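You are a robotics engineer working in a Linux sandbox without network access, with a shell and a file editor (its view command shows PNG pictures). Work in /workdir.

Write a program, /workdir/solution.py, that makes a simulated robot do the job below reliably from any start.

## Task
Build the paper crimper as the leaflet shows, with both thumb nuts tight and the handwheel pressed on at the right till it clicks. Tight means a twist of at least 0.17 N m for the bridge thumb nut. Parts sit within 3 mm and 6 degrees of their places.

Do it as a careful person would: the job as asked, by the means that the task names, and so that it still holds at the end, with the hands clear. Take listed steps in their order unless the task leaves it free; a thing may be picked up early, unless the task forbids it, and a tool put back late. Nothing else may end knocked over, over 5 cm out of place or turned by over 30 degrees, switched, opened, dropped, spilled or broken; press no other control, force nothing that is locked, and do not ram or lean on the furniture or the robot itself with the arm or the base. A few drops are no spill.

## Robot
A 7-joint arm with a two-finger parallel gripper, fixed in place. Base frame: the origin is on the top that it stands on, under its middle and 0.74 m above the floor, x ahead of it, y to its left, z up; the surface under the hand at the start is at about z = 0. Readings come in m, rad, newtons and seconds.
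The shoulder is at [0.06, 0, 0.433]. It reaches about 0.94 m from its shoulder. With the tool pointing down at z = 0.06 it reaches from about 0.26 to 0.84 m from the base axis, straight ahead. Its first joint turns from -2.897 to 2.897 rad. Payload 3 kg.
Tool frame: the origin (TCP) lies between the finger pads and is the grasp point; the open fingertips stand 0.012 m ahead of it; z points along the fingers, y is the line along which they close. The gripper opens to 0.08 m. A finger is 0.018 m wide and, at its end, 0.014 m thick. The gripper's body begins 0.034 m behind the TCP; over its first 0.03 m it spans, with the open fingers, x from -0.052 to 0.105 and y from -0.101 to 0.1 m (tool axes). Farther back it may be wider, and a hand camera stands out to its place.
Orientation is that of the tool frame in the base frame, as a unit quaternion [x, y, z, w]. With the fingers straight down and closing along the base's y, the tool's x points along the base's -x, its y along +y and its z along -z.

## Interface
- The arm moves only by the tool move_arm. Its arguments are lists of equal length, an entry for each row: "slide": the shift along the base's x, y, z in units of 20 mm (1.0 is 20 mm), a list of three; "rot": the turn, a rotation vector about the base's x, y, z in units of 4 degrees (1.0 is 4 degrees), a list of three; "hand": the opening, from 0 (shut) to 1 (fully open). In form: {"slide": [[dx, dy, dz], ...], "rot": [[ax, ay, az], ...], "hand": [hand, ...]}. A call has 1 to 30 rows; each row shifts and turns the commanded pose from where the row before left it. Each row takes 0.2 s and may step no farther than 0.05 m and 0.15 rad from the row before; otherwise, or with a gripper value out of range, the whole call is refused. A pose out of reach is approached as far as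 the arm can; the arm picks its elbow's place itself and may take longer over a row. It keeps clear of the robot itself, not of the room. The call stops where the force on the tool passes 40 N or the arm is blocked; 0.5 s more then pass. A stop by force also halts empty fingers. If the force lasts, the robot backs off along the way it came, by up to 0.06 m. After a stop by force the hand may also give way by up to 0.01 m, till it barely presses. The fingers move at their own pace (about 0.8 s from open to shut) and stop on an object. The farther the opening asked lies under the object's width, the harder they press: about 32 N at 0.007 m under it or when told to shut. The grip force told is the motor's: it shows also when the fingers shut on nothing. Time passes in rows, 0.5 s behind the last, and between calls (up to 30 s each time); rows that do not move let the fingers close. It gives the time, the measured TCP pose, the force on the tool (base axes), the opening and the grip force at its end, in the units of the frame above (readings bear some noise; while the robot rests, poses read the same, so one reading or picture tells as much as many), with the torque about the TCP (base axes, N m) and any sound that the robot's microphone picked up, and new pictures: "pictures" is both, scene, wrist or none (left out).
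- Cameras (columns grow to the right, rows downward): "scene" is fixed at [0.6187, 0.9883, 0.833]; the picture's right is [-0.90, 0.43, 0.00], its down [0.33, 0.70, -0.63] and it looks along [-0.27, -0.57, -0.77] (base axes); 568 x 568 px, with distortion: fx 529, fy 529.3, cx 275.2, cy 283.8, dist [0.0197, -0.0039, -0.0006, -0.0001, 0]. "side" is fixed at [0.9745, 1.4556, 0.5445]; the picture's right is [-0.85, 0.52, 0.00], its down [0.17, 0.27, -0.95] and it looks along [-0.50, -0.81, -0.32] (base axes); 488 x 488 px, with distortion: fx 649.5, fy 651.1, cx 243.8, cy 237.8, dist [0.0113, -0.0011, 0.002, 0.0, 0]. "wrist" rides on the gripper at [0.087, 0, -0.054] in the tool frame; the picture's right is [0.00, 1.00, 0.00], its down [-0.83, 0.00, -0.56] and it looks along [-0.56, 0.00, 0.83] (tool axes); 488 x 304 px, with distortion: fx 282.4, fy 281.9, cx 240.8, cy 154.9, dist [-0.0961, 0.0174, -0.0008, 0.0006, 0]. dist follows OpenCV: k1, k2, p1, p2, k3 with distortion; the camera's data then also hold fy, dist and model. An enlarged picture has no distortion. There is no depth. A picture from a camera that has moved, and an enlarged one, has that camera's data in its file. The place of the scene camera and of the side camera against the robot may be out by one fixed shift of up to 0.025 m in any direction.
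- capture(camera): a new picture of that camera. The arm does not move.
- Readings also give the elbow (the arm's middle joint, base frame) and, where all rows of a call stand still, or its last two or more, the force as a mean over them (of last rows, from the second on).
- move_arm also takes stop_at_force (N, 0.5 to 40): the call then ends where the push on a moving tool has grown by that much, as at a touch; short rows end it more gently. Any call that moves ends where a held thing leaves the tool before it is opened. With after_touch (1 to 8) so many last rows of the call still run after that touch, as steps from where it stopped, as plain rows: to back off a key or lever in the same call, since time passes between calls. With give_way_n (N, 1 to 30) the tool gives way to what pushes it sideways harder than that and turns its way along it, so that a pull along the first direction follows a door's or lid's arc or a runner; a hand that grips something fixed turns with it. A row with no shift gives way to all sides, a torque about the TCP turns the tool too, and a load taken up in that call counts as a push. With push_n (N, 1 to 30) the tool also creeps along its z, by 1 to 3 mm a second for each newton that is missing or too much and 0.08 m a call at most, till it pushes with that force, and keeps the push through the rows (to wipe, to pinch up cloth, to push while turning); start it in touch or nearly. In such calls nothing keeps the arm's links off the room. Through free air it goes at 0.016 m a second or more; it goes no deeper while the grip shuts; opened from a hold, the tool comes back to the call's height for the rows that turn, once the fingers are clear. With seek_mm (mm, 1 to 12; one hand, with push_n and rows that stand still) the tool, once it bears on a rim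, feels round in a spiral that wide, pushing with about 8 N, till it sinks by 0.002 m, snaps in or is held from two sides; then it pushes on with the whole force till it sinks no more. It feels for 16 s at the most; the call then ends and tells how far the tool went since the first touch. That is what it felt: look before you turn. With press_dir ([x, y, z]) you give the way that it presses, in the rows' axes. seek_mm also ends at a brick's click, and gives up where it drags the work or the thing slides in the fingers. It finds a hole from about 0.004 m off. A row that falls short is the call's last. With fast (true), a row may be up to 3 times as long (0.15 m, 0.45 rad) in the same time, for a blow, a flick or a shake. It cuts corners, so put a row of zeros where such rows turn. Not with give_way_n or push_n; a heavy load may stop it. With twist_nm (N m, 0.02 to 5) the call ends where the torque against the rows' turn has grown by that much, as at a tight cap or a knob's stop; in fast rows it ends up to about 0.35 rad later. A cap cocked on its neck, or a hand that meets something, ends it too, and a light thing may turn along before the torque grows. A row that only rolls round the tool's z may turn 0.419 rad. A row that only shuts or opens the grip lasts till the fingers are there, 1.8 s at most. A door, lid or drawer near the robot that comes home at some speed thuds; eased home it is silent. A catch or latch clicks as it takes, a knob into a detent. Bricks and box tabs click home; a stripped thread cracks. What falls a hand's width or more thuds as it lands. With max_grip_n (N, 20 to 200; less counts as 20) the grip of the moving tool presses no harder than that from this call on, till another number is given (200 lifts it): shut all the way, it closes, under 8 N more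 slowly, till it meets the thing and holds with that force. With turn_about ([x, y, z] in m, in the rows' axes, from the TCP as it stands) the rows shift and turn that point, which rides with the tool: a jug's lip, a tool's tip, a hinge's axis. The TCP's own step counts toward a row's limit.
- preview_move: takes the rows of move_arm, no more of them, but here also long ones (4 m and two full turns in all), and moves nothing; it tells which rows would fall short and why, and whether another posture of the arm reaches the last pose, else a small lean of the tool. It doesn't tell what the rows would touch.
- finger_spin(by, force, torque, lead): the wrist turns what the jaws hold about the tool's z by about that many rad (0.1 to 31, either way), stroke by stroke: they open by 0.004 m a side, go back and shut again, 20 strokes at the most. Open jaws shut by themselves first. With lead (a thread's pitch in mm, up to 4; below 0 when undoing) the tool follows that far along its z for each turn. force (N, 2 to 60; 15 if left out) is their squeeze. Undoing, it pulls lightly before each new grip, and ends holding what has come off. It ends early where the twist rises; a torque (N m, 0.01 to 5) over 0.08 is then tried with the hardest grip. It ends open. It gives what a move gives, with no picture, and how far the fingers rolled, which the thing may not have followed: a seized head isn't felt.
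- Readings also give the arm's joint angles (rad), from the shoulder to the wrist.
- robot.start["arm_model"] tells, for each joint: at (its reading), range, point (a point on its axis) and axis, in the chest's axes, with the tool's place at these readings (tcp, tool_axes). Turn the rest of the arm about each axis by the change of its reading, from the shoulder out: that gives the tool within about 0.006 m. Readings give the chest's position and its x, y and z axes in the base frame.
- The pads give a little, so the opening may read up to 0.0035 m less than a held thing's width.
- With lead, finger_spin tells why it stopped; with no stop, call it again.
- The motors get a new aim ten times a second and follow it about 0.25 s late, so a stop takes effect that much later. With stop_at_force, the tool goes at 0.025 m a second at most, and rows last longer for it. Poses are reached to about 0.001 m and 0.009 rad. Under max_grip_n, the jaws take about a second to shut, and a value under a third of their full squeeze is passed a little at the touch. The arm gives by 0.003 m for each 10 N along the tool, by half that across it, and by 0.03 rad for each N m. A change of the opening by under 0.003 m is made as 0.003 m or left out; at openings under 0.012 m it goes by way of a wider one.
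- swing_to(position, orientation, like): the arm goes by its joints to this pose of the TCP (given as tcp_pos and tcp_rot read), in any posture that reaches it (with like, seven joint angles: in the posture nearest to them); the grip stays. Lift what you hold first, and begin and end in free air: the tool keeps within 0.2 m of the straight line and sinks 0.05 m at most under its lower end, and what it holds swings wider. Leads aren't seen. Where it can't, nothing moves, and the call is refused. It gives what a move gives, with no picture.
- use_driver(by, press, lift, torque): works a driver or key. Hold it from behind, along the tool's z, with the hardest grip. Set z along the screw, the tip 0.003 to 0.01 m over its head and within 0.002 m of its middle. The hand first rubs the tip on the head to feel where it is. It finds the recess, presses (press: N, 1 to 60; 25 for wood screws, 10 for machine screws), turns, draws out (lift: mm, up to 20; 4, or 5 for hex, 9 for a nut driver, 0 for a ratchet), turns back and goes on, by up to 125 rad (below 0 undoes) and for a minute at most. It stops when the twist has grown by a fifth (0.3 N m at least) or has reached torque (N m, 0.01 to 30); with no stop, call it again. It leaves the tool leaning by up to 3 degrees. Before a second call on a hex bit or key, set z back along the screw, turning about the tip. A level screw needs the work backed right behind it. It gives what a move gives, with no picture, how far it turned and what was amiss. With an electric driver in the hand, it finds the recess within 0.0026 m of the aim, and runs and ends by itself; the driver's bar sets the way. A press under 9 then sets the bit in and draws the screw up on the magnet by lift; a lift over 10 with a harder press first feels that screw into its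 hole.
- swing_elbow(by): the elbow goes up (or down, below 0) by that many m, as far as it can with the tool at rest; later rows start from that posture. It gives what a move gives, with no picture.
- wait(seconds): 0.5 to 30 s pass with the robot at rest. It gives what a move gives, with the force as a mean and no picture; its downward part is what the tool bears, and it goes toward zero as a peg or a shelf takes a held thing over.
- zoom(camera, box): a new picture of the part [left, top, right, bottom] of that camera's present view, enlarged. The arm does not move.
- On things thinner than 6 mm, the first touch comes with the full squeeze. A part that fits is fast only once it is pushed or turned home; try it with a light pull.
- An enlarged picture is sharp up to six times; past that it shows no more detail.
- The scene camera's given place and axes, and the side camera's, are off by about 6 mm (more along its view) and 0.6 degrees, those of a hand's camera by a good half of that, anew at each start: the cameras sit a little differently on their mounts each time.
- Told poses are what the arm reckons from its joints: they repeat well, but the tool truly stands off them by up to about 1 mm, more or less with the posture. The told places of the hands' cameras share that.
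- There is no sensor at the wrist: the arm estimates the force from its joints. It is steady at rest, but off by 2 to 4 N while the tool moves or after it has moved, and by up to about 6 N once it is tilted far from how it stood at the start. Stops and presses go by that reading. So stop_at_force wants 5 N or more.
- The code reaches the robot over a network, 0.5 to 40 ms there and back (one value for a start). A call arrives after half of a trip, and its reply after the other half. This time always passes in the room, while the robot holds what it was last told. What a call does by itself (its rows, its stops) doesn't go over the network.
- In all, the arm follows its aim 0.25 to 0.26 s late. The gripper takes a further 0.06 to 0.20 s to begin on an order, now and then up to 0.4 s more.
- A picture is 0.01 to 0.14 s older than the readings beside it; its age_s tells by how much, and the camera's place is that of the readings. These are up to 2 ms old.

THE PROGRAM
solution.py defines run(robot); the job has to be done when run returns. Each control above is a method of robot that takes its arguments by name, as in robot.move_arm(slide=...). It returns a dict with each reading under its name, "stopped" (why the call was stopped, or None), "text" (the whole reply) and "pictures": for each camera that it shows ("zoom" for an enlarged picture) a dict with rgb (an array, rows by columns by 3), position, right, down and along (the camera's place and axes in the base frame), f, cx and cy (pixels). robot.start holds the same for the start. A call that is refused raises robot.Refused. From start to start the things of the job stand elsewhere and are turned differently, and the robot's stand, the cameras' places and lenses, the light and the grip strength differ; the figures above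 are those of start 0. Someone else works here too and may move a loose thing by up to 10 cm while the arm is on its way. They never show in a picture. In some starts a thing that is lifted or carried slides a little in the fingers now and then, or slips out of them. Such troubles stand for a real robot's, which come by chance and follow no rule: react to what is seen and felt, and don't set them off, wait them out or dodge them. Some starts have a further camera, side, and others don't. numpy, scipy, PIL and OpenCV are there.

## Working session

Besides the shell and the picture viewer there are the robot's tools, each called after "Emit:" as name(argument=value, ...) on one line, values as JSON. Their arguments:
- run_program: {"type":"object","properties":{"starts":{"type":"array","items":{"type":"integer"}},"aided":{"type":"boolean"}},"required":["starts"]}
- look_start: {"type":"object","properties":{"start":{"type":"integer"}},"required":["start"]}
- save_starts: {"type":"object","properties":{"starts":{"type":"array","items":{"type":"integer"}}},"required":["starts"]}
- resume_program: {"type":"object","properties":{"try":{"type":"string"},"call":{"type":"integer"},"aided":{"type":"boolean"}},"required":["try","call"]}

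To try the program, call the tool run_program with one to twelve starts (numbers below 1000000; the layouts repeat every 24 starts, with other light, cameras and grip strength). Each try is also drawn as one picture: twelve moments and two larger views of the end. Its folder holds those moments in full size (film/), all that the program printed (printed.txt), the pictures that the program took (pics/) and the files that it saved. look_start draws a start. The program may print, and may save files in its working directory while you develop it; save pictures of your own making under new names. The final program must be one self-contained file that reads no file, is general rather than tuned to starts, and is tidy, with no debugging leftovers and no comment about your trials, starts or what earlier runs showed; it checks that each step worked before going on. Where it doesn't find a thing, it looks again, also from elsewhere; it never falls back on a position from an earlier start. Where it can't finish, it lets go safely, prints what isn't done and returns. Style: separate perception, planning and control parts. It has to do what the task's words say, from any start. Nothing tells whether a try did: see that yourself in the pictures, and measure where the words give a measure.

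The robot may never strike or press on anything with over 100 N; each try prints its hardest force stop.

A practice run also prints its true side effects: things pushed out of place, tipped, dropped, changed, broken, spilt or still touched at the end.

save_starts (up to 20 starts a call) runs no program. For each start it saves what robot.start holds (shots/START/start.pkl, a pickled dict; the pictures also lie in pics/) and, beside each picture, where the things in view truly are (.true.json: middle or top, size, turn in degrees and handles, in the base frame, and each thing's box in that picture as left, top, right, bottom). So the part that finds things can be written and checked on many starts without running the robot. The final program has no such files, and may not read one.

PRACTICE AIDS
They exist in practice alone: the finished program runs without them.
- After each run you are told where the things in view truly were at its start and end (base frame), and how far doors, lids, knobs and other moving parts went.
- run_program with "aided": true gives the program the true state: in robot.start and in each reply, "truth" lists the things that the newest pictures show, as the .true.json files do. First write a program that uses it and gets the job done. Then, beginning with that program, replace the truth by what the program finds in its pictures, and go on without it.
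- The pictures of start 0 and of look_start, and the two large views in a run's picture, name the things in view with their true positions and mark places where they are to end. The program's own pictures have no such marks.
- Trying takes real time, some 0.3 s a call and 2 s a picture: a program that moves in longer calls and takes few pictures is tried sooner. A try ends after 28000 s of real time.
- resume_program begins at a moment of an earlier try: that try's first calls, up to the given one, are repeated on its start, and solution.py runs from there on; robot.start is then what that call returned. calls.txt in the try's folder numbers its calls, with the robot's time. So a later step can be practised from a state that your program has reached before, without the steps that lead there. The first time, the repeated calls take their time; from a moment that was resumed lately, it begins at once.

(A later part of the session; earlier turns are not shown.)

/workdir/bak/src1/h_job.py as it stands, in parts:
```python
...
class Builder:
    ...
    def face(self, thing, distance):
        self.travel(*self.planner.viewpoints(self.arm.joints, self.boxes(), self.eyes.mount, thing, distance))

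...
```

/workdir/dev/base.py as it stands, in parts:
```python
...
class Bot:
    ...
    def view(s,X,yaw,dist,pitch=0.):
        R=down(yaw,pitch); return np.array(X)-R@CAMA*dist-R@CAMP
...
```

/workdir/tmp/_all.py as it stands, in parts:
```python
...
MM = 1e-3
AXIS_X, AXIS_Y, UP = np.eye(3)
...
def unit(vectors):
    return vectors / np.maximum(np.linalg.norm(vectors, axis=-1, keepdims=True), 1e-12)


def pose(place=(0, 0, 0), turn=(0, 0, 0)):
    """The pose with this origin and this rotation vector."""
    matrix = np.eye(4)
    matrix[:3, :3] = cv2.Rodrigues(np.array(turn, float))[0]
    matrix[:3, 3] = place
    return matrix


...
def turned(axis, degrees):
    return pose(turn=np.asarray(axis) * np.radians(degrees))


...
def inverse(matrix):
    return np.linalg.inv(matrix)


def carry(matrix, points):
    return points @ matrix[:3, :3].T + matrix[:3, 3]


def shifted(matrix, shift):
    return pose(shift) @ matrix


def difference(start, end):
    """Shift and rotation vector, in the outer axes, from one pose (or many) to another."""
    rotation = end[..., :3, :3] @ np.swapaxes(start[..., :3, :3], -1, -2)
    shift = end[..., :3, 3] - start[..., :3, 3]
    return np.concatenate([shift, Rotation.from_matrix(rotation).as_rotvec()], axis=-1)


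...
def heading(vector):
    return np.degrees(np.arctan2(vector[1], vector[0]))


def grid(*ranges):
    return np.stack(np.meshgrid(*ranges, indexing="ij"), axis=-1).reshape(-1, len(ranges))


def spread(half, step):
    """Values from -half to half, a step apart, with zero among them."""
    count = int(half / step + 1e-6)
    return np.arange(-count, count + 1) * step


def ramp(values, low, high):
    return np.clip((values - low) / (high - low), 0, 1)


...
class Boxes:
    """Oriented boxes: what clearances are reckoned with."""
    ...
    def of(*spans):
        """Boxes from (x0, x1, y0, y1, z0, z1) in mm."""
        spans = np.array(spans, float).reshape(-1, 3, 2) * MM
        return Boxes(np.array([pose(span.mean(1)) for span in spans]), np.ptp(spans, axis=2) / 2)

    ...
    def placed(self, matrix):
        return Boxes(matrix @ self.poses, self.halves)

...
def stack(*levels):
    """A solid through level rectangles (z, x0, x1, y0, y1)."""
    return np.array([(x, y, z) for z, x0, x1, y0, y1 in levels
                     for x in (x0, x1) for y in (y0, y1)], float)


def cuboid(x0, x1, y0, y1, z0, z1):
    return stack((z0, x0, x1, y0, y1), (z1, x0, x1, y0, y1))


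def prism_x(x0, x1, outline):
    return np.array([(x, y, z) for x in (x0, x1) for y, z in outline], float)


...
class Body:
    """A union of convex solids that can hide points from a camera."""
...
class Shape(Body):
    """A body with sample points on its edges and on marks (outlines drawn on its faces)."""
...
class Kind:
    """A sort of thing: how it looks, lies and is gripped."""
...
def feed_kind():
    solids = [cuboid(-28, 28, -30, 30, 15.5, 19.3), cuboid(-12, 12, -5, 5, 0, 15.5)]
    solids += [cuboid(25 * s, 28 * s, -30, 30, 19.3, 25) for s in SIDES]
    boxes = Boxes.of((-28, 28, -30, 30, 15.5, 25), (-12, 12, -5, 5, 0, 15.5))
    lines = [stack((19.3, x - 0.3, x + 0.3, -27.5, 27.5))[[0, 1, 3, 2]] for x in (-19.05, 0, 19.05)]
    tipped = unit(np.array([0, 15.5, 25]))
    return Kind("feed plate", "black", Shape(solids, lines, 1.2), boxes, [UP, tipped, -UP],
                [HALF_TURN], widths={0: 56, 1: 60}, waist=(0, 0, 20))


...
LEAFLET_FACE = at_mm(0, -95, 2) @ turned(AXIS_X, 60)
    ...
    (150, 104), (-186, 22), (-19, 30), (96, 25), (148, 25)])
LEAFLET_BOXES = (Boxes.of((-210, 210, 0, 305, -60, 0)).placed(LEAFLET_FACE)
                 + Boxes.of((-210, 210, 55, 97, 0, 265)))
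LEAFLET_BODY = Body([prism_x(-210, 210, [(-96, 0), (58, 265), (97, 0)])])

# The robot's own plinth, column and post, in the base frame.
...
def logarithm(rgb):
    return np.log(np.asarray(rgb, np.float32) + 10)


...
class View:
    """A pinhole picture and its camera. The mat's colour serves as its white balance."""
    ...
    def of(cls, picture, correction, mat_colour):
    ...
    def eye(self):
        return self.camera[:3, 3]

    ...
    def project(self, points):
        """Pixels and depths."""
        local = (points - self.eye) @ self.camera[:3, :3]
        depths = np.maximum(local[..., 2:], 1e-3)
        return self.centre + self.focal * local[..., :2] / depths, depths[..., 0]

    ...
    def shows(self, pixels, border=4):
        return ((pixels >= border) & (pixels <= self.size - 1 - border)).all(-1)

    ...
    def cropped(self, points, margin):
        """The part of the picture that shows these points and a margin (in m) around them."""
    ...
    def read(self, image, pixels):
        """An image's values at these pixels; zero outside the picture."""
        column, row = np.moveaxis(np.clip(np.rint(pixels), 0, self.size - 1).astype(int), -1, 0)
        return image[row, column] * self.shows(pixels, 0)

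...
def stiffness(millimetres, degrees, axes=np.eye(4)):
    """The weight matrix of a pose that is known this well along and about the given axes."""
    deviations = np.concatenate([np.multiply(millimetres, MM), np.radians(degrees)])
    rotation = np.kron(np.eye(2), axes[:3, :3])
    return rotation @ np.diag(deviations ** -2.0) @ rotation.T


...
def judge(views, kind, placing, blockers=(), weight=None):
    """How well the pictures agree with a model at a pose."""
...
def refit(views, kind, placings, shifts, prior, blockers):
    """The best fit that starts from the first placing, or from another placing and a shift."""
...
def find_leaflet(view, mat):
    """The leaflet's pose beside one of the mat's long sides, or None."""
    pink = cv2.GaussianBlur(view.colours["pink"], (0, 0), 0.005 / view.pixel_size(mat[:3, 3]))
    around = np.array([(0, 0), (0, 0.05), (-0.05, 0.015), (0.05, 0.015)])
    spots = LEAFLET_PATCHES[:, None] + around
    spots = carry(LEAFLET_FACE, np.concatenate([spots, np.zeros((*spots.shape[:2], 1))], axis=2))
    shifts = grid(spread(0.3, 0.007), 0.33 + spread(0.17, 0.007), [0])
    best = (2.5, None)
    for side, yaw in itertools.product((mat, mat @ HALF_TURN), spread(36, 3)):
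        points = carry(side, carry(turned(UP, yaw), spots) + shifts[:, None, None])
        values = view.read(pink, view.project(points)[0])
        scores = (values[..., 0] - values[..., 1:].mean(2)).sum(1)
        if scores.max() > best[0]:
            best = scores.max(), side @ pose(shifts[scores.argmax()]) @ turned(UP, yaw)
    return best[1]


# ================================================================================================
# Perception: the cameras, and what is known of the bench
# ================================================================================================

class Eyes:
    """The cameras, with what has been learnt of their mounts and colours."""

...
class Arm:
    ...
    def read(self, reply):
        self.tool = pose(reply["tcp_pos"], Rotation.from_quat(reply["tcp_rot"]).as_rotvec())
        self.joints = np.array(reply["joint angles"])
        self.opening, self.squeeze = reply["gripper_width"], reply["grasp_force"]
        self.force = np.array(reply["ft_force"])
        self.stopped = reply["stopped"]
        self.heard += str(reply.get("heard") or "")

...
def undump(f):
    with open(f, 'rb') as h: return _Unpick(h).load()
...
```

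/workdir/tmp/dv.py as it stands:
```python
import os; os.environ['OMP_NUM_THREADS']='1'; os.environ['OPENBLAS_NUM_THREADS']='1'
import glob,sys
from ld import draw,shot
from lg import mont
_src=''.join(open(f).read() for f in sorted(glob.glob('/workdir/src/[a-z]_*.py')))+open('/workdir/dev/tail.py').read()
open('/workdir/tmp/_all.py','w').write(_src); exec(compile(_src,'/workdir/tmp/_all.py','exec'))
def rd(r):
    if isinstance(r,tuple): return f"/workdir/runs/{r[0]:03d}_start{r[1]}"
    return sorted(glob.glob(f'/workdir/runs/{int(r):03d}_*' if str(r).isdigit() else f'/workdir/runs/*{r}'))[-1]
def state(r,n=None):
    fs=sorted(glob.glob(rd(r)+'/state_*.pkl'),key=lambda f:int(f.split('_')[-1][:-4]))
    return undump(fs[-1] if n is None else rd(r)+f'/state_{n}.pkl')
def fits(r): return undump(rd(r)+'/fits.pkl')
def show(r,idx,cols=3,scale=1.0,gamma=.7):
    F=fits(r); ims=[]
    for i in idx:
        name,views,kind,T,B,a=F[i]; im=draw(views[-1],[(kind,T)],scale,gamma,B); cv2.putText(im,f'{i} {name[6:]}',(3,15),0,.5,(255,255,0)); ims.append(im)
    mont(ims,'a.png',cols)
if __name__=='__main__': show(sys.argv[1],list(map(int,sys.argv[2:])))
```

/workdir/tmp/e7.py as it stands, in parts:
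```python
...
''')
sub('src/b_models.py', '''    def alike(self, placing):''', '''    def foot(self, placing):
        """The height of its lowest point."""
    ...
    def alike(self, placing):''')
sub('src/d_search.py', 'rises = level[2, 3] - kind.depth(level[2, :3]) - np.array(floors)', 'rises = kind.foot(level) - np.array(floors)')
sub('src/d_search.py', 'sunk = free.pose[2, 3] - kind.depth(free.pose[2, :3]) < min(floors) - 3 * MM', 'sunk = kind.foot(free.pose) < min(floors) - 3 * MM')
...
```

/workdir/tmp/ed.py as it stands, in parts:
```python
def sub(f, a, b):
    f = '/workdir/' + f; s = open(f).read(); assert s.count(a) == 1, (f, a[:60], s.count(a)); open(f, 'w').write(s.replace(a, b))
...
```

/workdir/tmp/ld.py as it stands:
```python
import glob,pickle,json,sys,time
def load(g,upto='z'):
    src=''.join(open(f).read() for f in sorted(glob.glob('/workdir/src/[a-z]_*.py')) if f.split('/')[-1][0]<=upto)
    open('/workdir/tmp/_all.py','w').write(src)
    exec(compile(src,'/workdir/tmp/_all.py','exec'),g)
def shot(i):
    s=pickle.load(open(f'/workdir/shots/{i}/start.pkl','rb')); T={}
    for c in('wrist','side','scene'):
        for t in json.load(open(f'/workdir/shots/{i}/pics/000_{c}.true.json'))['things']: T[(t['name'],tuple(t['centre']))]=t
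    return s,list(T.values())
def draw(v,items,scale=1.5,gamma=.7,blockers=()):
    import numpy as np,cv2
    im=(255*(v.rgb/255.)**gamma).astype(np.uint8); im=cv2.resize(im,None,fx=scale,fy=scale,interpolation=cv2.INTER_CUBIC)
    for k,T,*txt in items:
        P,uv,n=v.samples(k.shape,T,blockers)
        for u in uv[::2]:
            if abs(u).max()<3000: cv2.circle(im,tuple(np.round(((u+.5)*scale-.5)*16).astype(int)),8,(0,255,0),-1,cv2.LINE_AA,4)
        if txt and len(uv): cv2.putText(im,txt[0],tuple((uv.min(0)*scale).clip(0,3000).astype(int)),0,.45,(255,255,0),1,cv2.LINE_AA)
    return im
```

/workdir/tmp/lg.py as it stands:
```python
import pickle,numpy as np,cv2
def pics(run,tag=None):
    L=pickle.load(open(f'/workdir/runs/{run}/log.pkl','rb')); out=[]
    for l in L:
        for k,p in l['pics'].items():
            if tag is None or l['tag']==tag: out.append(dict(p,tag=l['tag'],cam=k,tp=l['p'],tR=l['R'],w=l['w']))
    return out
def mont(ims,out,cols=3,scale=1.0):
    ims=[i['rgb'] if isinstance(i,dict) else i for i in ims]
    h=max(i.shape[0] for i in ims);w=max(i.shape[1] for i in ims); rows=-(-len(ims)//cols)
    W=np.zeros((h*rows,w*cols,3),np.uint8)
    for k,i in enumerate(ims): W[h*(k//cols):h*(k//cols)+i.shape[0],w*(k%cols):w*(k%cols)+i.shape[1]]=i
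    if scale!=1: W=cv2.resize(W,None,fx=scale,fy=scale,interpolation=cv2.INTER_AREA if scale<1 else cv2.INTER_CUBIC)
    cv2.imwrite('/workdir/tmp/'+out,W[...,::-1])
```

View /workdir/tmp/a.png

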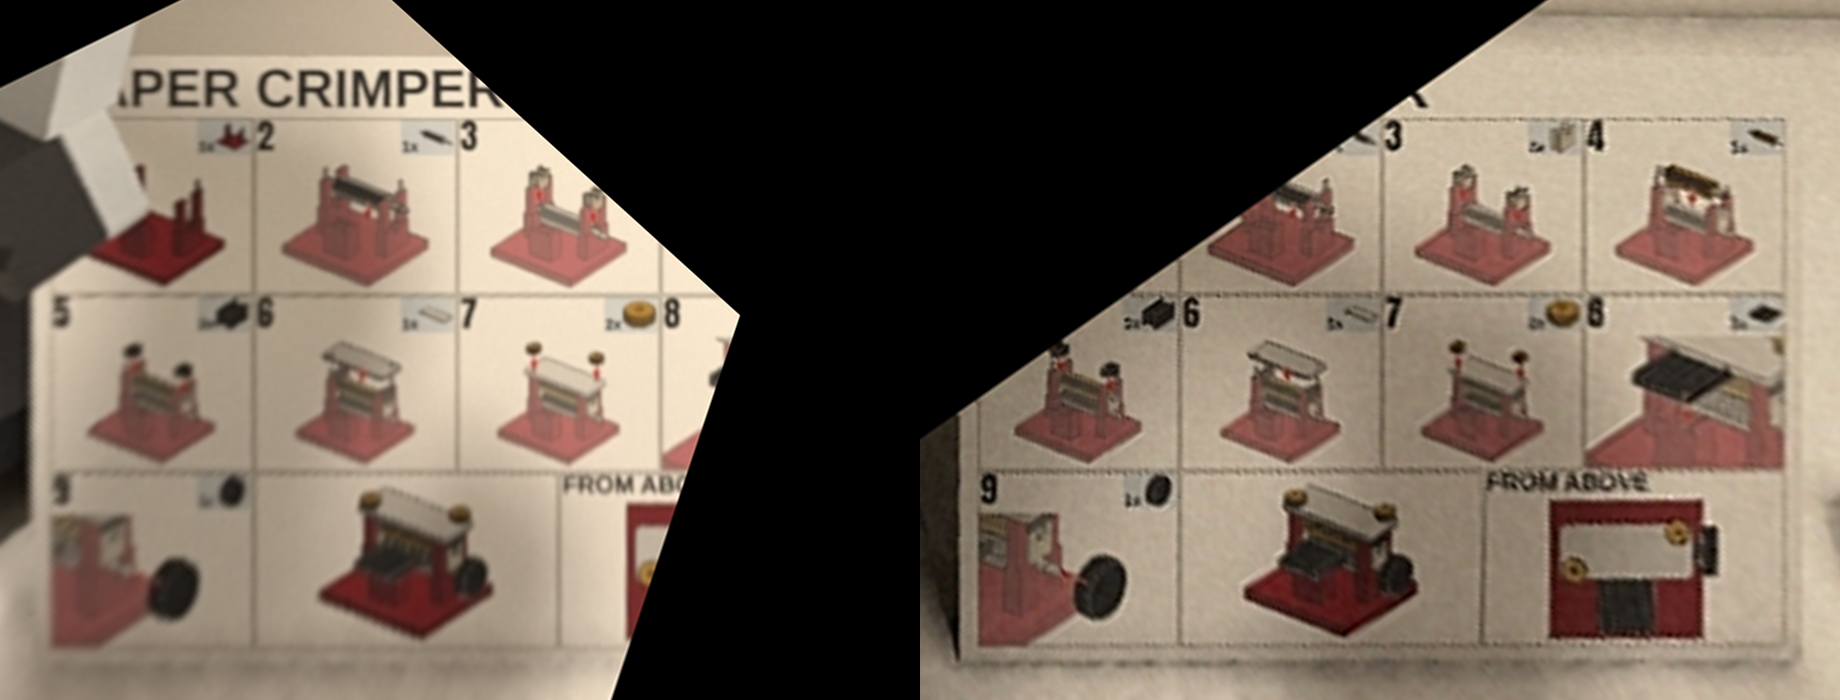

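```bash
cd /workdir/tmp; cat ed.py; cat > e1.py <<'E'
from ed import *
sub('b_models', '''LEAFLET_BOXES = (Boxes.of((-210, 210, 0, 305, -60, 0)).placed(LEAFLET_FACE)
                 + Boxes.of((-210, 210, 55, 97, 0, 265)))
LEAFLET_BODY = Body([prism_x(-210, 210, [(-96, 0), (58, 265), (97, 0)])])
''', '''LEAFLET_CELLS = [(x, x + 101, y, y + 87.5) for x in (-202, -101, 0, 101) for y in (95.5, 183)]
LEAFLET_CELLS += [(-202, -101, 8, 95.5), (-101, 50.5, 8, 95.5), (50.5, 202, 8, 95.5)]
LEAFLET = Kind(
    "leaflet", "bright",
    Shape([prism_x(-210, 210, [(-96, 0), (57, 265), (97, 0)])],
          [carry(LEAFLET_FACE, rectangle(0.5, *cell) * MM) / MM for cell in LEAFLET_CELLS], 9),
    Boxes.of((-210, 210, 0, 305, -60, 0)).placed(LEAFLET_FACE) + Boxes.of((-210, 210, 55, 97, 0, 265)),
    [UP])
''')
sub('b_models', '''def cuboid(x0''', '''def rectangle(z, x0, x1, y0, y1):
    return stack((z, x0, x1, y0, y1))[[0, 1, 3, 2]]


def cuboid(x0''')
sub('b_models', "[stack((19.3, x - 0.3, x + 0.3, -27.5, 27.5))[[0, 1, 3, 2]] for x", "[rectangle(19.3, x - 0.3, x + 0.3, -27.5, 27.5) for x")
sub('e_world', 'LEAFLET_BODY', 'LEAFLET.shape')
sub('e_world', 'LEAFLET_BOXES', 'LEAFLET.boxes')
sub('d_search', '''    return best[1]
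''', '''    return best[1]


def refit_leaflet(view, guess):
    """The fit of the leaflet's outline and ruled lines, from where its red patches put it."""
    placings = [guess @ turned(UP, yaw) for yaw in sorted(spread(6, 1), key=abs)]
    steps = spread(0.03, 2 * MM)
    return refit([view], LEAFLET, placings, grid(steps, steps, [0]), stiffness((9, 9, 1), (0.2, 0.2, 2)), [])
''')
E
python e1.py; cat > lf2.py <<'E'
from dv import *
import json,re
TR={2:(469,65,-2),3:(441,42,8),4:(-20,490,105),6:(312,365,53),8:(325,406,41),10:(-19,455,100),14:(285,296,46),15:(308,405,50),16:(494,65,-8),17:(6,477,91),18:(344,383,48),19:(-21,434,87),20:(-68,436,86),21:(457,33,3),22:(-58,437,100),23:(546,52,8)}
for r in [(31,s) for s in (0,3,4,6,7,8,10,11)]+[(41,s) for s in range(12,24)]:
    fs=sorted(glob.glob(rd(r)+'/state_*.pkl'),key=lambda f:int(f.split('_')[-1][:-4]))
    b,_,a=undump(fs[0]); E=b.scout.eyes; W=b.world
    f=[f for f in sorted(glob.glob(rd(r)+'/pics/*_scene.json'),key=lambda f:int(f.split('/')[-1].split('_')[0]))][2]
    d=json.load(open(f)); d['rgb']=cv2.imread(f[:-4]+'png')[...,::-1].copy(); v=View.of(d,E.corrections['scene'],E.mat_colours['scene'])
    if W.leaflet is None: print(r,'none'); continue
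    t0=time.time(); F=refit_leaflet(v,W.leaflet); t=TR.get(r[1]); 
    def e(T):
        if t is None: return np.round([*T[:2,3]*1e3,heading(T[:3,0])],1)
        L=pose((t[0]*MM,t[1]*MM,0))@turned(UP,t[2]); D=inverse(L)@T; return np.round([*D[:3,3]*1e3,heading(D[:3,0])],1)
    print(r,f.split('/')[-1],'coarse',e(W.leaflet),'fine',e(F.pose),f's{F.support:.2f} w{F.weakest:.2f} v{F.seen:.2f} c{F.colour:.2f} t{time.time()-t0:.1f}')
E
python lf2.py
```

```text
def sub(f, a, b):
    f = '/workdir/' + f; s = open(f).read(); assert s.count(a) == 1, (f, a[:60], s.count(a)); open(f, 'w').write(s.replace(a, b))
def between(f, a, b, new):
    f = '/workdir/' + f; s = open(f).read(); i = s.index(a); j = s.index(b, i) if b else len(s); open(f, 'w').write(s[:i] + new + s[j:])Traceback (most recent call last):
  File "/workdir/tmp/e1.py", line 2, in <module>
    sub('b_models', '''LEAFLET_BOXES = (Boxes.of((-210, 210, 0, 305, -60, 0)).placed(LEAFLET_FACE)
    ~~~^^^^^^^^^^^^^^^^^^^^^^^^^^^^^^^^^^^^^^^^^^^^^^^^^^^^^^^^^^^^^^^^^^^^^^^^^^^^^^^^^^^^^^^^^^^
                     + Boxes.of((-210, 210, 55, 97, 0, 265)))
                     ^^^^^^^^^^^^^^^^^^^^^^^^^^^^^^^^^^^^^^^^
    ...<8 lines>...
        [UP])
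        ^^^^^
    ''')
    ^^^^
  File "/workdir/tmp/ed.py", line 2, in sub
    f = '/workdir/' + f; s = open(f).read(); assert s.count(a) == 1, (f, a[:60], s.count(a)); open(f, 'w').write(s.replace(a, b))
                             ~~~~^^^
FileNotFoundError: [Errno 2] No such file or directory: '/workdir/b_models'
Traceback (most recent call last):
  File "/workdir/tmp/lf2.py", line 10, in <module>
    t0=time.time(); F=refit_leaflet(v,W.leaflet); t=TR.get(r[1]);
                      ^^^^^^^^^^^^^
NameError: name 'refit_leaflet' is not defined. Did you mean: 'refit_seated'?
```

```bash
cd /workdir/tmp; cat > ed.py <<'E'
def path(f): return '/workdir/' + (f if '.' in f else f'src/{f}.py')
def sub(f, a, b):
    f = path(f); s = open(f).read(); assert s.count(a) == 1, (f, a[:60], s.count(a)); open(f, 'w').write(s.replace(a, b))
def between(f, a, b, new):
    f = path(f); s = open(f).read(); i = s.index(a); j = s.index(b, i) if b else len(s); open(f, 'w').write(s[:i] + new + s[j:])
E
python e1.py; python lf2.py
```

```text
(31, 0) 021_scene.json coarse [-18.3 522.3  94.8] fine [-14.3 527.7  92.5] s0.62 w0.59 v0.88 c0.78 t0.3
(31, 3) 021_scene.json coarse [2.  5.7 0.  1.9] fine [ 5.8  3.2  0.2 -0.3] s0.70 w0.67 v0.72 c0.81 t0.3
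(31, 4) 021_scene.json coarse [-1.   5.9 -0.   1.4] fine [ 0.2  3.7 -0.2 -0. ] s0.53 w0.52 v0.98 c0.84 t0.3
(31, 6) 021_scene.json coarse [-6.7  1.5  0.   1.1] fine [-2.5 -3.8  0.2 -0.4] s0.59 w0.58 v0.94 c0.88 t0.3
(31, 7) 024_scene.json coarse [373.2 421.1  40.5] fine [374.3 423.5  40.9] s0.66 w0.63 v0.84 c0.78 t0.3
(31, 8) 021_scene.json coarse [ 1.2  8.3  0.  -0.4] fine [-1.5  4.2 -0.2  0.4] s0.57 w0.55 v0.90 c0.81 t0.3
(31, 10) 021_scene.json coarse [-4.3  7.2 -0.   2.7] fine [-2.5 -1.7  0.2 -0.3] s0.60 w0.59 v0.90 c0.82 t0.3
(31, 11) 021_scene.json coarse [449.9  17.5  10.2] fine [458.5  14.1   8. ] s0.68 w0.65 v0.82 c0.82 t0.3
(41, 12) 021_scene.json coarse [ -7.5 460.4  97.5] fine [  3.4 468.1  97.1] s0.66 w0.63 v0.86 c0.84 t0.3
(41, 13) 021_scene.json coarse [5.12e+02 3.83e+01 1.00e-01] fine [513.   37.5  -2.3] s0.69 w0.66 v0.82 c0.78 t0.3
(41, 14) 021_scene.json coarse [ 3.2  4.5  0.  -0.7] fine [3.2 2.5 0.2 0.1] s0.66 w0.62 v0.76 c0.80 t0.3
(41, 15) 021_scene.json coarse [-9.3  9.6 -0.   1.1] fine [-1.2 -2.5 -0.3  0. ] s0.63 w0.60 v0.91 c0.81 t0.3
(41, 16) 021_scene.json coarse [-10.5   7.5   0.    1.9] fine [-5.2  5.1 -0.1 -0.2] s0.61 w0.60 v0.78 c0.82 t0.3
(41, 17) 021_scene.json coarse [-3.6 11.1  0.  -0.4] fine [-1.8  5.1 -0.  -1. ] s0.46 w0.40 v0.89 c0.85 t0.3
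(41, 18) 021_scene.json coarse [-6.6  7.2 -0.   2.7] fine [-1.5  3.6 -0.1  0.3] s0.66 w0.65 v0.78 c0.82 t0.3
(41, 19) 021_scene.json coarse [-5.5 16.5  0.  -0.1] fine [-0.6  9.4 -0.2 -0.5] s0.53 w0.52 v0.93 c0.84 t0.3
(41, 20) 022_scene.json coarse [-11.1   6.7   0.    2.1] fine [-3.2  2.7 -0.2  0.5] s0.62 w0.60 v0.88 c0.82 t0.3
(41, 21) 021_scene.json coarse [10.9 15.6 -0.  -1.9] fine [ 6.6 11.2 -0.2 -2. ] s0.53 w0.47 v0.89 c0.81 t0.3
(41, 22) 021_scene.json coarse [-3.8 11.6  0.   1.9] fine [-2.7  7.2  0.4  0.8] s0.49 w0.46 v0.81 c0.79 t0.3
(41, 23) 022_scene.json coarse [-7.7  7.9  0.   1.7] fine [-3.7 -0.8  0.   0. ] s0.70 w0.70 v0.93 c0.83 t0.3
```

```bash
cd /workdir/tmp; cat > lf3.py <<'E'
exec(open('lf2.py').read().split('for r in')[0])
ims=[]
for r in [(41,21),(41,19),(41,22),(41,16)]:
    fs=sorted(glob.glob(rd(r)+'/state_*.pkl'),key=lambda f:int(f.split('_')[-1][:-4]))
    b,_,a=undump(fs[0]); E=b.scout.eyes; W=b.world
    f=[f for f in sorted(glob.glob(rd(r)+'/pics/*_scene.json'),key=lambda f:int(f.split('/')[-1].split('_')[0]))][2]
    d=json.load(open(f)); d['rgb']=cv2.imread(f[:-4]+'png')[...,::-1].copy(); v=View.of(d,E.corrections['scene'],E.mat_colours['scene'])
    F=refit_leaflet(v,W.leaflet); t=TR[r[1]]; L=pose((t[0]*MM,t[1]*MM,0))@turned(UP,t[2])
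    print(r,F.support,judge([v],LEAFLET,L).support, np.round(difference(np.eye(4),E.corrections['scene'])*([1e3]*3+[57.3]*3),1))
    c=v.cropped(carry(L,LEAFLET.shape.corners),0.02)
    for T in (F.pose,L):
        im=draw(c,[(LEAFLET,T)],2.0,.9); o=np.zeros((560,460,3),np.uint8); o[:im.shape[0],:im.shape[1]]=im[:560,:460]; ims.append(o)
mont(ims,'a.png',4)
E
python lf3.py
```

```text
(41, 21) 0.5284768779273978 0.28820789239877803 [ 26.4  -7.3 -10.3  -1.9  -0.9   0.4]
(41, 19) 0.5341381322729012 0.4284406596280634 [-5.5  4.6 -2.6 -0.9  0.4  0.4]
(41, 22) 0.4931921583782745 0.41675605784224107 [ 9.3 30.   5.7  1.3 -0.3  0. ]
(41, 16) 0.6119712690172199 0.5449835958993753 [-0.6  5.  14.5 -0.6  0.   0.6]
```

View /workdir/tmp/a.png

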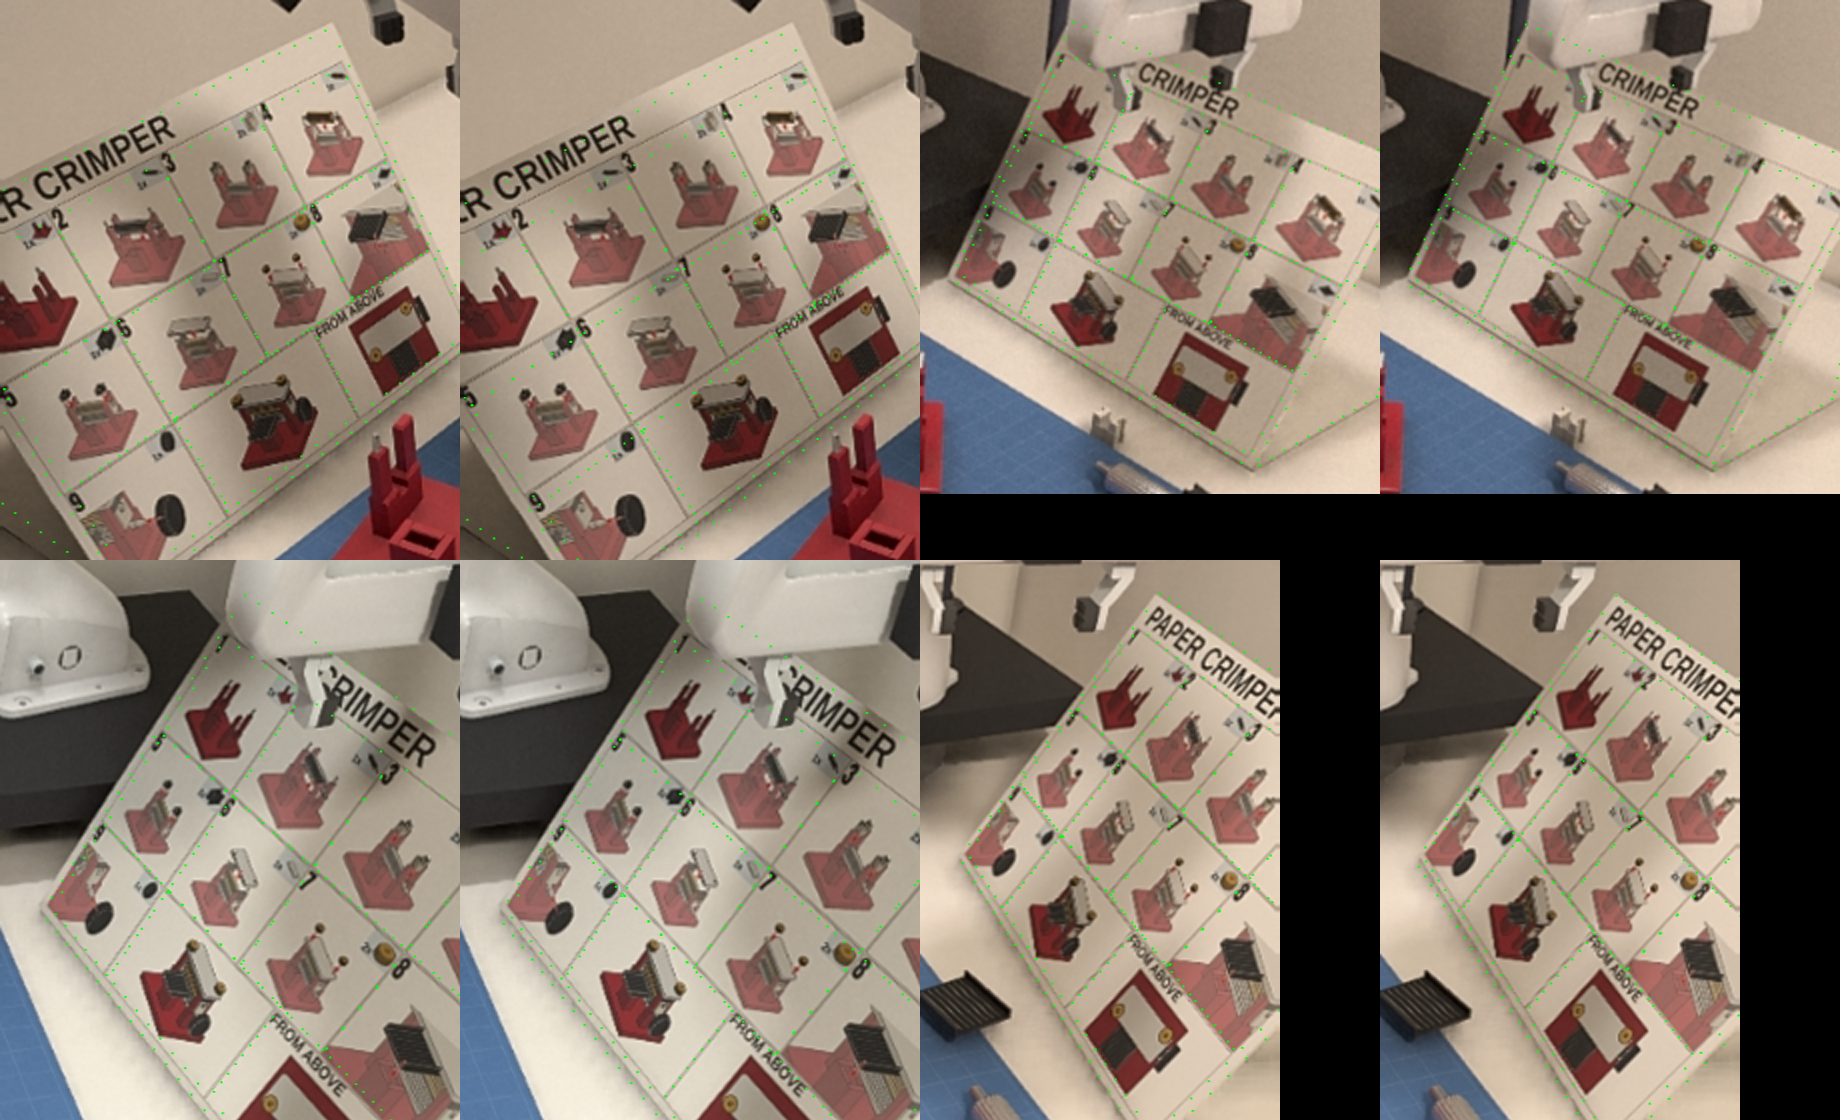

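```bash
cd /workdir/tmp; cat > lf4.py <<'E'
exec(open('lf2.py').read().split('for r in')[0])
gx,gy=np.meshgrid(np.arange(-200,201,20),np.arange(300,0,-20))
for r in [(41,21),(41,17),(41,14),(41,12),(41,18)]:
    fs=sorted(glob.glob(rd(r)+'/state_*.pkl'),key=lambda f:int(f.split('_')[-1][:-4]))
    b,_,a=undump(fs[0]); E=b.scout.eyes; W=b.world; face=W.leaflet@LEAFLET_FACE; P=carry(face,np.stack([gx,gy,0*gx],-1)*MM); res=[]
    for f in sorted(glob.glob(rd(r)+'/pics/*_wrist.json')):
        d=json.load(open(f)); d['rgb']=np.zeros((304,488,3),np.uint8); v=View.of(dict(d,dist=None),E.corrections['wrist'],None)
        px,dep=v.project(P); res.append((round((v.shows(px)&(dep>0.05)).mean()*float(unit(v.eye-P.mean((0,1)))@face[:3,2]>0.4),2),f))
    res=sorted(dict(res).items(),reverse=True); t=TR.get(r[1])
    def e(T):
        if t is None: return np.round([*T[:2,3]*1e3,heading(T[:3,0])],1)
        L=pose((t[0]*MM,t[1]*MM,0))@turned(UP,t[2]); D=inverse(L)@T; return np.round([*D[:3,3]*1e3,heading(D[:3,0])],1)
    for sc,f in res[:4]:
        if sc<.15: continue
        d=json.load(open(f)); d['rgb']=cv2.imread(f[:-4]+'png')[...,::-1].copy(); v=View.of(d,E.corrections['wrist'],E.mat_colours['wrist'])
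        F=refit_leaflet(v,W.leaflet); print(r,sc,f.split('/')[-1],'coarse',e(W.leaflet),'fine',e(F.pose),f's{F.support:.2f} w{F.weakest:.2f} v{F.seen:.2f} c{F.colour:.2f}')
E
python lf4.py
```

```text
(41, 21) 0.38 004_wrist.json coarse [10.9 15.6 -0.  -1.9] fine [ 1.6  1.2  1.5 -0.4] s0.71 w0.67 v0.40 c0.78
(41, 21) 0.27 000_wrist.json coarse [10.9 15.6 -0.  -1.9] fine [ -7.6 -11.5  -0.1  -0.5] s0.51 w0.43 v0.34 c0.80
(41, 17) 0.5 983_wrist.json coarse [-3.6 11.1  0.  -0.4] fine [-1.6  4.1  0.7 -0.4] s0.73 w0.70 v0.52 c0.86
(41, 17) 0.49 680_wrist.json coarse [-3.6 11.1  0.  -0.4] fine [-1.9  3.8  0.8 -0.4] s0.73 w0.71 v0.52 c0.86
(41, 17) 0.39 738_wrist.json coarse [-3.6 11.1  0.  -0.4] fine [-2.   0.2  2.9 -0.2] s0.72 w0.65 v0.42 c0.87
(41, 17) 0.37 952_wrist.json coarse [-3.6 11.1  0.  -0.4] fine [-0.1  0.9 -0.6 -0.6] s0.63 w0.55 v0.41 c0.87
(41, 14) 0.69 967_wrist.json coarse [ 3.2  4.5  0.  -0.7] fine [ 0.7  1.2  0.7 -0.2] s0.63 w0.60 v0.70 c0.86
(41, 14) 0.44 785_wrist.json coarse [ 3.2  4.5  0.  -0.7] fine [ 1.7 -1.1  0.  -0. ] s0.59 w0.56 v0.47 c0.78
(41, 14) 0.41 906_wrist.json coarse [ 3.2  4.5  0.  -0.7] fine [-2.6 -1.   2.   0.1] s0.72 w0.68 v0.41 c0.74
(41, 14) 0.34 1608_wrist.json coarse [ 3.2  4.5  0.  -0.7] fine [ 2.2  5.3 -0.4 -0.2] s0.51 w0.28 v0.41 c0.68
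(41, 12) 0.52 416_wrist.json coarse [ -7.5 460.4  97.5] fine [ -3.4 475.9  96.7] s0.69 w0.57 v0.55 c0.85
(41, 12) 0.51 377_wrist.json coarse [ -7.5 460.4  97.5] fine [ -2.3 472.1  96.5] s0.69 w0.58 v0.55 c0.86
(41, 12) 0.42 219_wrist.json coarse [ -7.5 460.4  97.5] fine [  1.1 471.6  96.9] s0.71 w0.65 v0.46 c0.82
(41, 12) 0.37 339_wrist.json coarse [ -7.5 460.4  97.5] fine [  0.6 474.4  97.1] s0.67 w0.61 v0.43 c0.83
(41, 18) 0.3 000_wrist.json coarse [-6.6  7.2 -0.   2.7] fine [ 0.9 -0.2 -0.8 -0.3] s0.69 w0.67 v0.37 c0.78
```

```bash
cd /workdir/tmp; cat > e2.py <<'E'
from ed import *
sub('b_models', '''LEAFLET_CELLS = [(x, x + 101, y, y + 87.5) for x in (-202, -101, 0, 101) for y in (95.5, 183)]
LEAFLET_CELLS += [(-202, -101, 8, 95.5), (-101, 50.5, 8, 95.5), (50.5, 202, 8, 95.5)]
''', '''LEAFLET_CELLS = [(x, x + 98, y, y + 84.5) for x in (-200.5, -99.5, 1.5, 102.5) for y in (97, 184.5)]
LEAFLET_CELLS += [(-200.5, -102.5, 9.5, 94), (-99.5, 49, 9.5, 94), (52, 200.5, 9.5, 94)]
''')
sub('d_search','stiffness((9, 9, 1), (0.2, 0.2, 2)), [])','stiffness((9, 9, 0.3), (0.1, 0.1, 2)), [])')
E
python e2.py; python lf4.py
```

```text
(41, 21) 0.38 004_wrist.json coarse [10.9 15.6 -0.  -1.9] fine [-0.3 -0.3  0.1 -0.4] s0.64 w0.53 v0.40 c0.78
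(41, 21) 0.27 000_wrist.json coarse [10.9 15.6 -0.  -1.9] fine [ -1.4 -13.1  -0.   -1. ] s0.40 w0.38 v0.36 c0.80
(41, 17) 0.5 983_wrist.json coarse [-3.6 11.1  0.  -0.4] fine [-3.9 12.6 -0.   0.2] s0.30 w0.19 v0.52 c0.86
(41, 17) 0.49 680_wrist.json coarse [-3.6 11.1  0.  -0.4] fine [-29.2   0.1   0.   -1. ] s0.33 w0.21 v0.57 c0.86
(41, 17) 0.39 738_wrist.json coarse [-3.6 11.1  0.  -0.4] fine [-2.7 -5.  -0.   2.1] s0.30 w0.22 v0.45 c0.87
(41, 17) 0.37 952_wrist.json coarse [-3.6 11.1  0.  -0.4] fine [-2.6 -5.  -0.1  2.1] s0.25 w0.18 v0.42 c0.87
(41, 14) 0.69 967_wrist.json coarse [ 3.2  4.5  0.  -0.7] fine [-1.5 -0.2  0.   0.3] s0.57 w0.52 v0.70 c0.86
(41, 14) 0.44 785_wrist.json coarse [ 3.2  4.5  0.  -0.7] fine [33.  -1.5  0.1  0.1] s0.45 w0.20 v0.47 c0.78
(41, 14) 0.41 906_wrist.json coarse [ 3.2  4.5  0.  -0.7] fine [-0.6 -1.5  0.2  0.1] s0.58 w0.56 v0.42 c0.74
(41, 14) 0.34 1608_wrist.json coarse [ 3.2  4.5  0.  -0.7] fine [  3.2 -23.5  -0.1  -1.2] s0.35 w0.34 v0.46 c0.71
(41, 12) 0.52 416_wrist.json coarse [ -7.5 460.4  97.5] fine [ -0.8 473.7  96.3] s0.57 w0.54 v0.55 c0.85
(41, 12) 0.51 377_wrist.json coarse [ -7.5 460.4  97.5] fine [  1.  472.8  96.7] s0.62 w0.58 v0.55 c0.86
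(41, 12) 0.42 219_wrist.json coarse [ -7.5 460.4  97.5] fine [  2.3 469.8  96.9] s0.53 w0.51 v0.45 c0.82
(41, 12) 0.37 339_wrist.json coarse [ -7.5 460.4  97.5] fine [  0.8 471.4  97.5] s0.48 w0.46 v0.42 c0.83
(41, 18) 0.3 000_wrist.json coarse [-6.6  7.2 -0.   2.7] fine [ 2.2 -0.9  0.  -0.1] s0.69 w0.65 v0.37 c0.78
```

```bash
cd /workdir/tmp; cat > lf5.py <<'E'
exec(open('lf2.py').read().split('for r in')[0])
gx,gy=np.meshgrid(np.arange(-200,201,20),np.arange(300,0,-20)); D=[]
for r in [(41,21),(41,17),(41,14),(41,18),(41,16),(41,15),(41,23),(41,22)]:
    fs=sorted(glob.glob(rd(r)+'/state_*.pkl'),key=lambda f:int(f.split('_')[-1][:-4]))
    b,_,a=undump(fs[0]); E=b.scout.eyes; W=b.world; face=W.leaflet@LEAFLET_FACE; P=carry(face,np.stack([gx,gy,0*gx],-1)*MM); res=[]
    for f in sorted(glob.glob(rd(r)+'/pics/*_wrist.json')):
        d=json.load(open(f)); d['rgb']=np.zeros((304,488,3),np.uint8); v=View.of(dict(d,dist=None),E.corrections['wrist'],None)
        px,dep=v.project(P); res.append((round((v.shows(px)&(dep>0.05)).mean()*float(unit(v.eye-P.mean((0,1)))@face[:3,2]>0.4),2),f))
    for sc,f in sorted(dict(res).items(),reverse=True)[:4]:
        if sc<.3: continue
        d=json.load(open(f)); d['rgb']=cv2.imread(f[:-4]+'png')[...,::-1].copy(); D.append((r,sc,View.of(d,E.corrections['wrist'],E.mat_colours['wrist']),W.leaflet,TR[r[1]]))
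for inset,zp,tp in [(0,1,.2),(0.7,1,.2),(1.0,1,.2),(1.5,1,.2),(1.0,2,.5)]:
    cells=[(x+inset,x+101-inset,y+inset,y+87.5-inset) for x in (-202,-101,0,101) for y in (95.5,183)]+[(a+inset,b-inset,8+inset,95.5-inset) for a,b in((-202,-101),(-101,50.5),(50.5,202))]
    K=replace(LEAFLET,shape=Shape([prism_x(-210,210,[(-96,0),(57,265),(97,0)])],[carry(LEAFLET_FACE,rectangle(.5,*c)*MM)/MM for c in cells],9)); o=[]
    for r,sc,v,G,t in D:
        steps=spread(.03,2*MM); F=refit([v],K,[G@turned(UP,y) for y in sorted(spread(6,1),key=abs)],grid(steps,steps,[0]),stiffness((9,9,zp),(tp,tp,2)),[])
        X=inverse(pose((t[0]*MM,t[1]*MM,0))@turned(UP,t[2]))@F.pose; o.append(f'{r[1]}:({X[0,3]*1e3:.0f},{X[1,3]*1e3:.0f},{X[2,3]*1e3:.0f})s{F.support:.2f}')
    print(inset,zp,' '.join(o))
E
python lf5.py
```

```text
0 1 21:(2,1,2)s0.71 17:(-2,4,1)s0.73 17:(-2,4,1)s0.73 17:(-2,0,3)s0.72 17:(-0,1,-1)s0.63 14:(1,1,1)s0.63 14:(2,-1,0)s0.59 14:(-3,-1,2)s0.72 14:(2,5,-0)s0.51 18:(1,-0,-1)s0.69 16:(1,-2,1)s0.75
0.7 1 21:(2,1,1)s0.56 17:(-29,4,-0)s0.39 17:(-29,-2,0)s0.39 17:(2,0,1)s0.52 17:(-1,0,0)s0.46 14:(1,1,1)s0.48 14:(1,0,1)s0.37 14:(-2,-1,1)s0.54 14:(2,5,-0)s0.45 18:(1,0,0)s0.63 16:(3,2,1)s0.62
1.0 1 21:(0,-0,0)s0.51 17:(-30,-2,0)s0.36 17:(-30,-3,0)s0.36 17:(2,0,-0)s0.46 17:(3,-0,1)s0.38 14:(-1,0,-0)s0.46 14:(1,-0,0)s0.40 14:(-1,-1,1)s0.55 14:(2,5,-0)s0.41 18:(2,-0,0)s0.62 16:(1,2,0)s0.64
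1.5 1 21:(-0,-0,1)s0.65 17:(-4,13,-0)s0.31 17:(-29,-0,0)s0.33 17:(-4,-9,-0)s0.31 17:(-2,-5,-1)s0.27 14:(-2,-0,0)s0.60 14:(33,-1,1)s0.45 14:(-1,-2,2)s0.68 14:(3,-23,-1)s0.38 18:(2,-1,1)s0.70 16:(1,1,1)s0.71
1.0 2 21:(0,0,0)s0.52 17:(-30,-2,0)s0.37 17:(-31,-3,0)s0.36 17:(2,0,2)s0.47 17:(3,-0,2)s0.41 14:(-2,1,-0)s0.47 14:(1,0,1)s0.40 14:(-1,-1,1)s0.57 14:(2,7,-1)s0.42 18:(4,-0,1)s0.60 16:(2,2,1)s0.64
```

```bash
cd /workdir/tmp; cat > lf6.py <<'E'
exec(open('lf5.py').read().split('for inset')[0])
LINES=np.concatenate([grid(np.arange(-200,201,8),(8,95.5,183,270.5),[0]),grid((-202,-101,0,101,202),np.arange(100,270,5),[0]),grid((-202,-101,50.5,202),np.arange(12,92,5),[0])])*MM
def rl(view,guess):
    grey=logarithm(view.rgb).mean(2)
    lines=cv2.GaussianBlur(ramp(cv2.morphologyEx(grey,cv2.MORPH_BLACKHAT,np.ones((5,5))),0.03,0.1),(0,0),0.7)
    for step,turn in((3*MM,1),(0.7*MM,.2)):
        shifts=grid(spread(9*step,step),spread(9*step,step),[0])
        options=[]
        for yaw in spread(6*turn,turn):
            placing=guess@turned(UP,yaw); px=view.project(carry(placing@LEAFLET_FACE,LINES)+shifts[:,None])[0]
            sc=view.read(lines,px).sum(1)/np.maximum(view.shows(px,0).sum(1),0.3*len(LINES))
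            options.append((sc.max(),shifted(placing,shifts[sc.argmax()])))
        score,guess=max(options,key=lambda o:o[0])
    return score,guess
o=[]
for r,sc,v,G,t in D:
    t0=time.time(); s,T=rl(v,G); X=inverse(pose((t[0]*MM,t[1]*MM,0))@turned(UP,t[2]))@T; s0=rl(v,shifted(G,(.045,.05,0)))[0]
    o.append(f'{r[1]}:({X[0,3]*1e3:.0f},{X[1,3]*1e3:.0f},{heading(X[:3,0]):.1f})s{s:.2f}/{s0:.2f}')
print(' '.join(o),time.time()-t0)
E
python lf6.py
```

```text
21:(-0,-1,-0.5)s0.69/0.44 17:(-0,1,-0.6)s0.59/0.36 17:(-0,1,-0.2)s0.58/0.35 17:(1,-2,-0.6)s0.59/0.24 17:(1,-2,-0.6)s0.53/0.28 14:(-1,-1,-0.1)s0.61/0.69 14:(-0,-3,0.3)s0.55/0.51 14:(-1,-2,-0.1)s0.53/0.46 14:(-1,-1,-0.3)s0.46/0.37 18:(2,-2,0.1)s0.59/0.41 16:(1,0,-0.3)s0.65/0.42 0.8986279964447021
```

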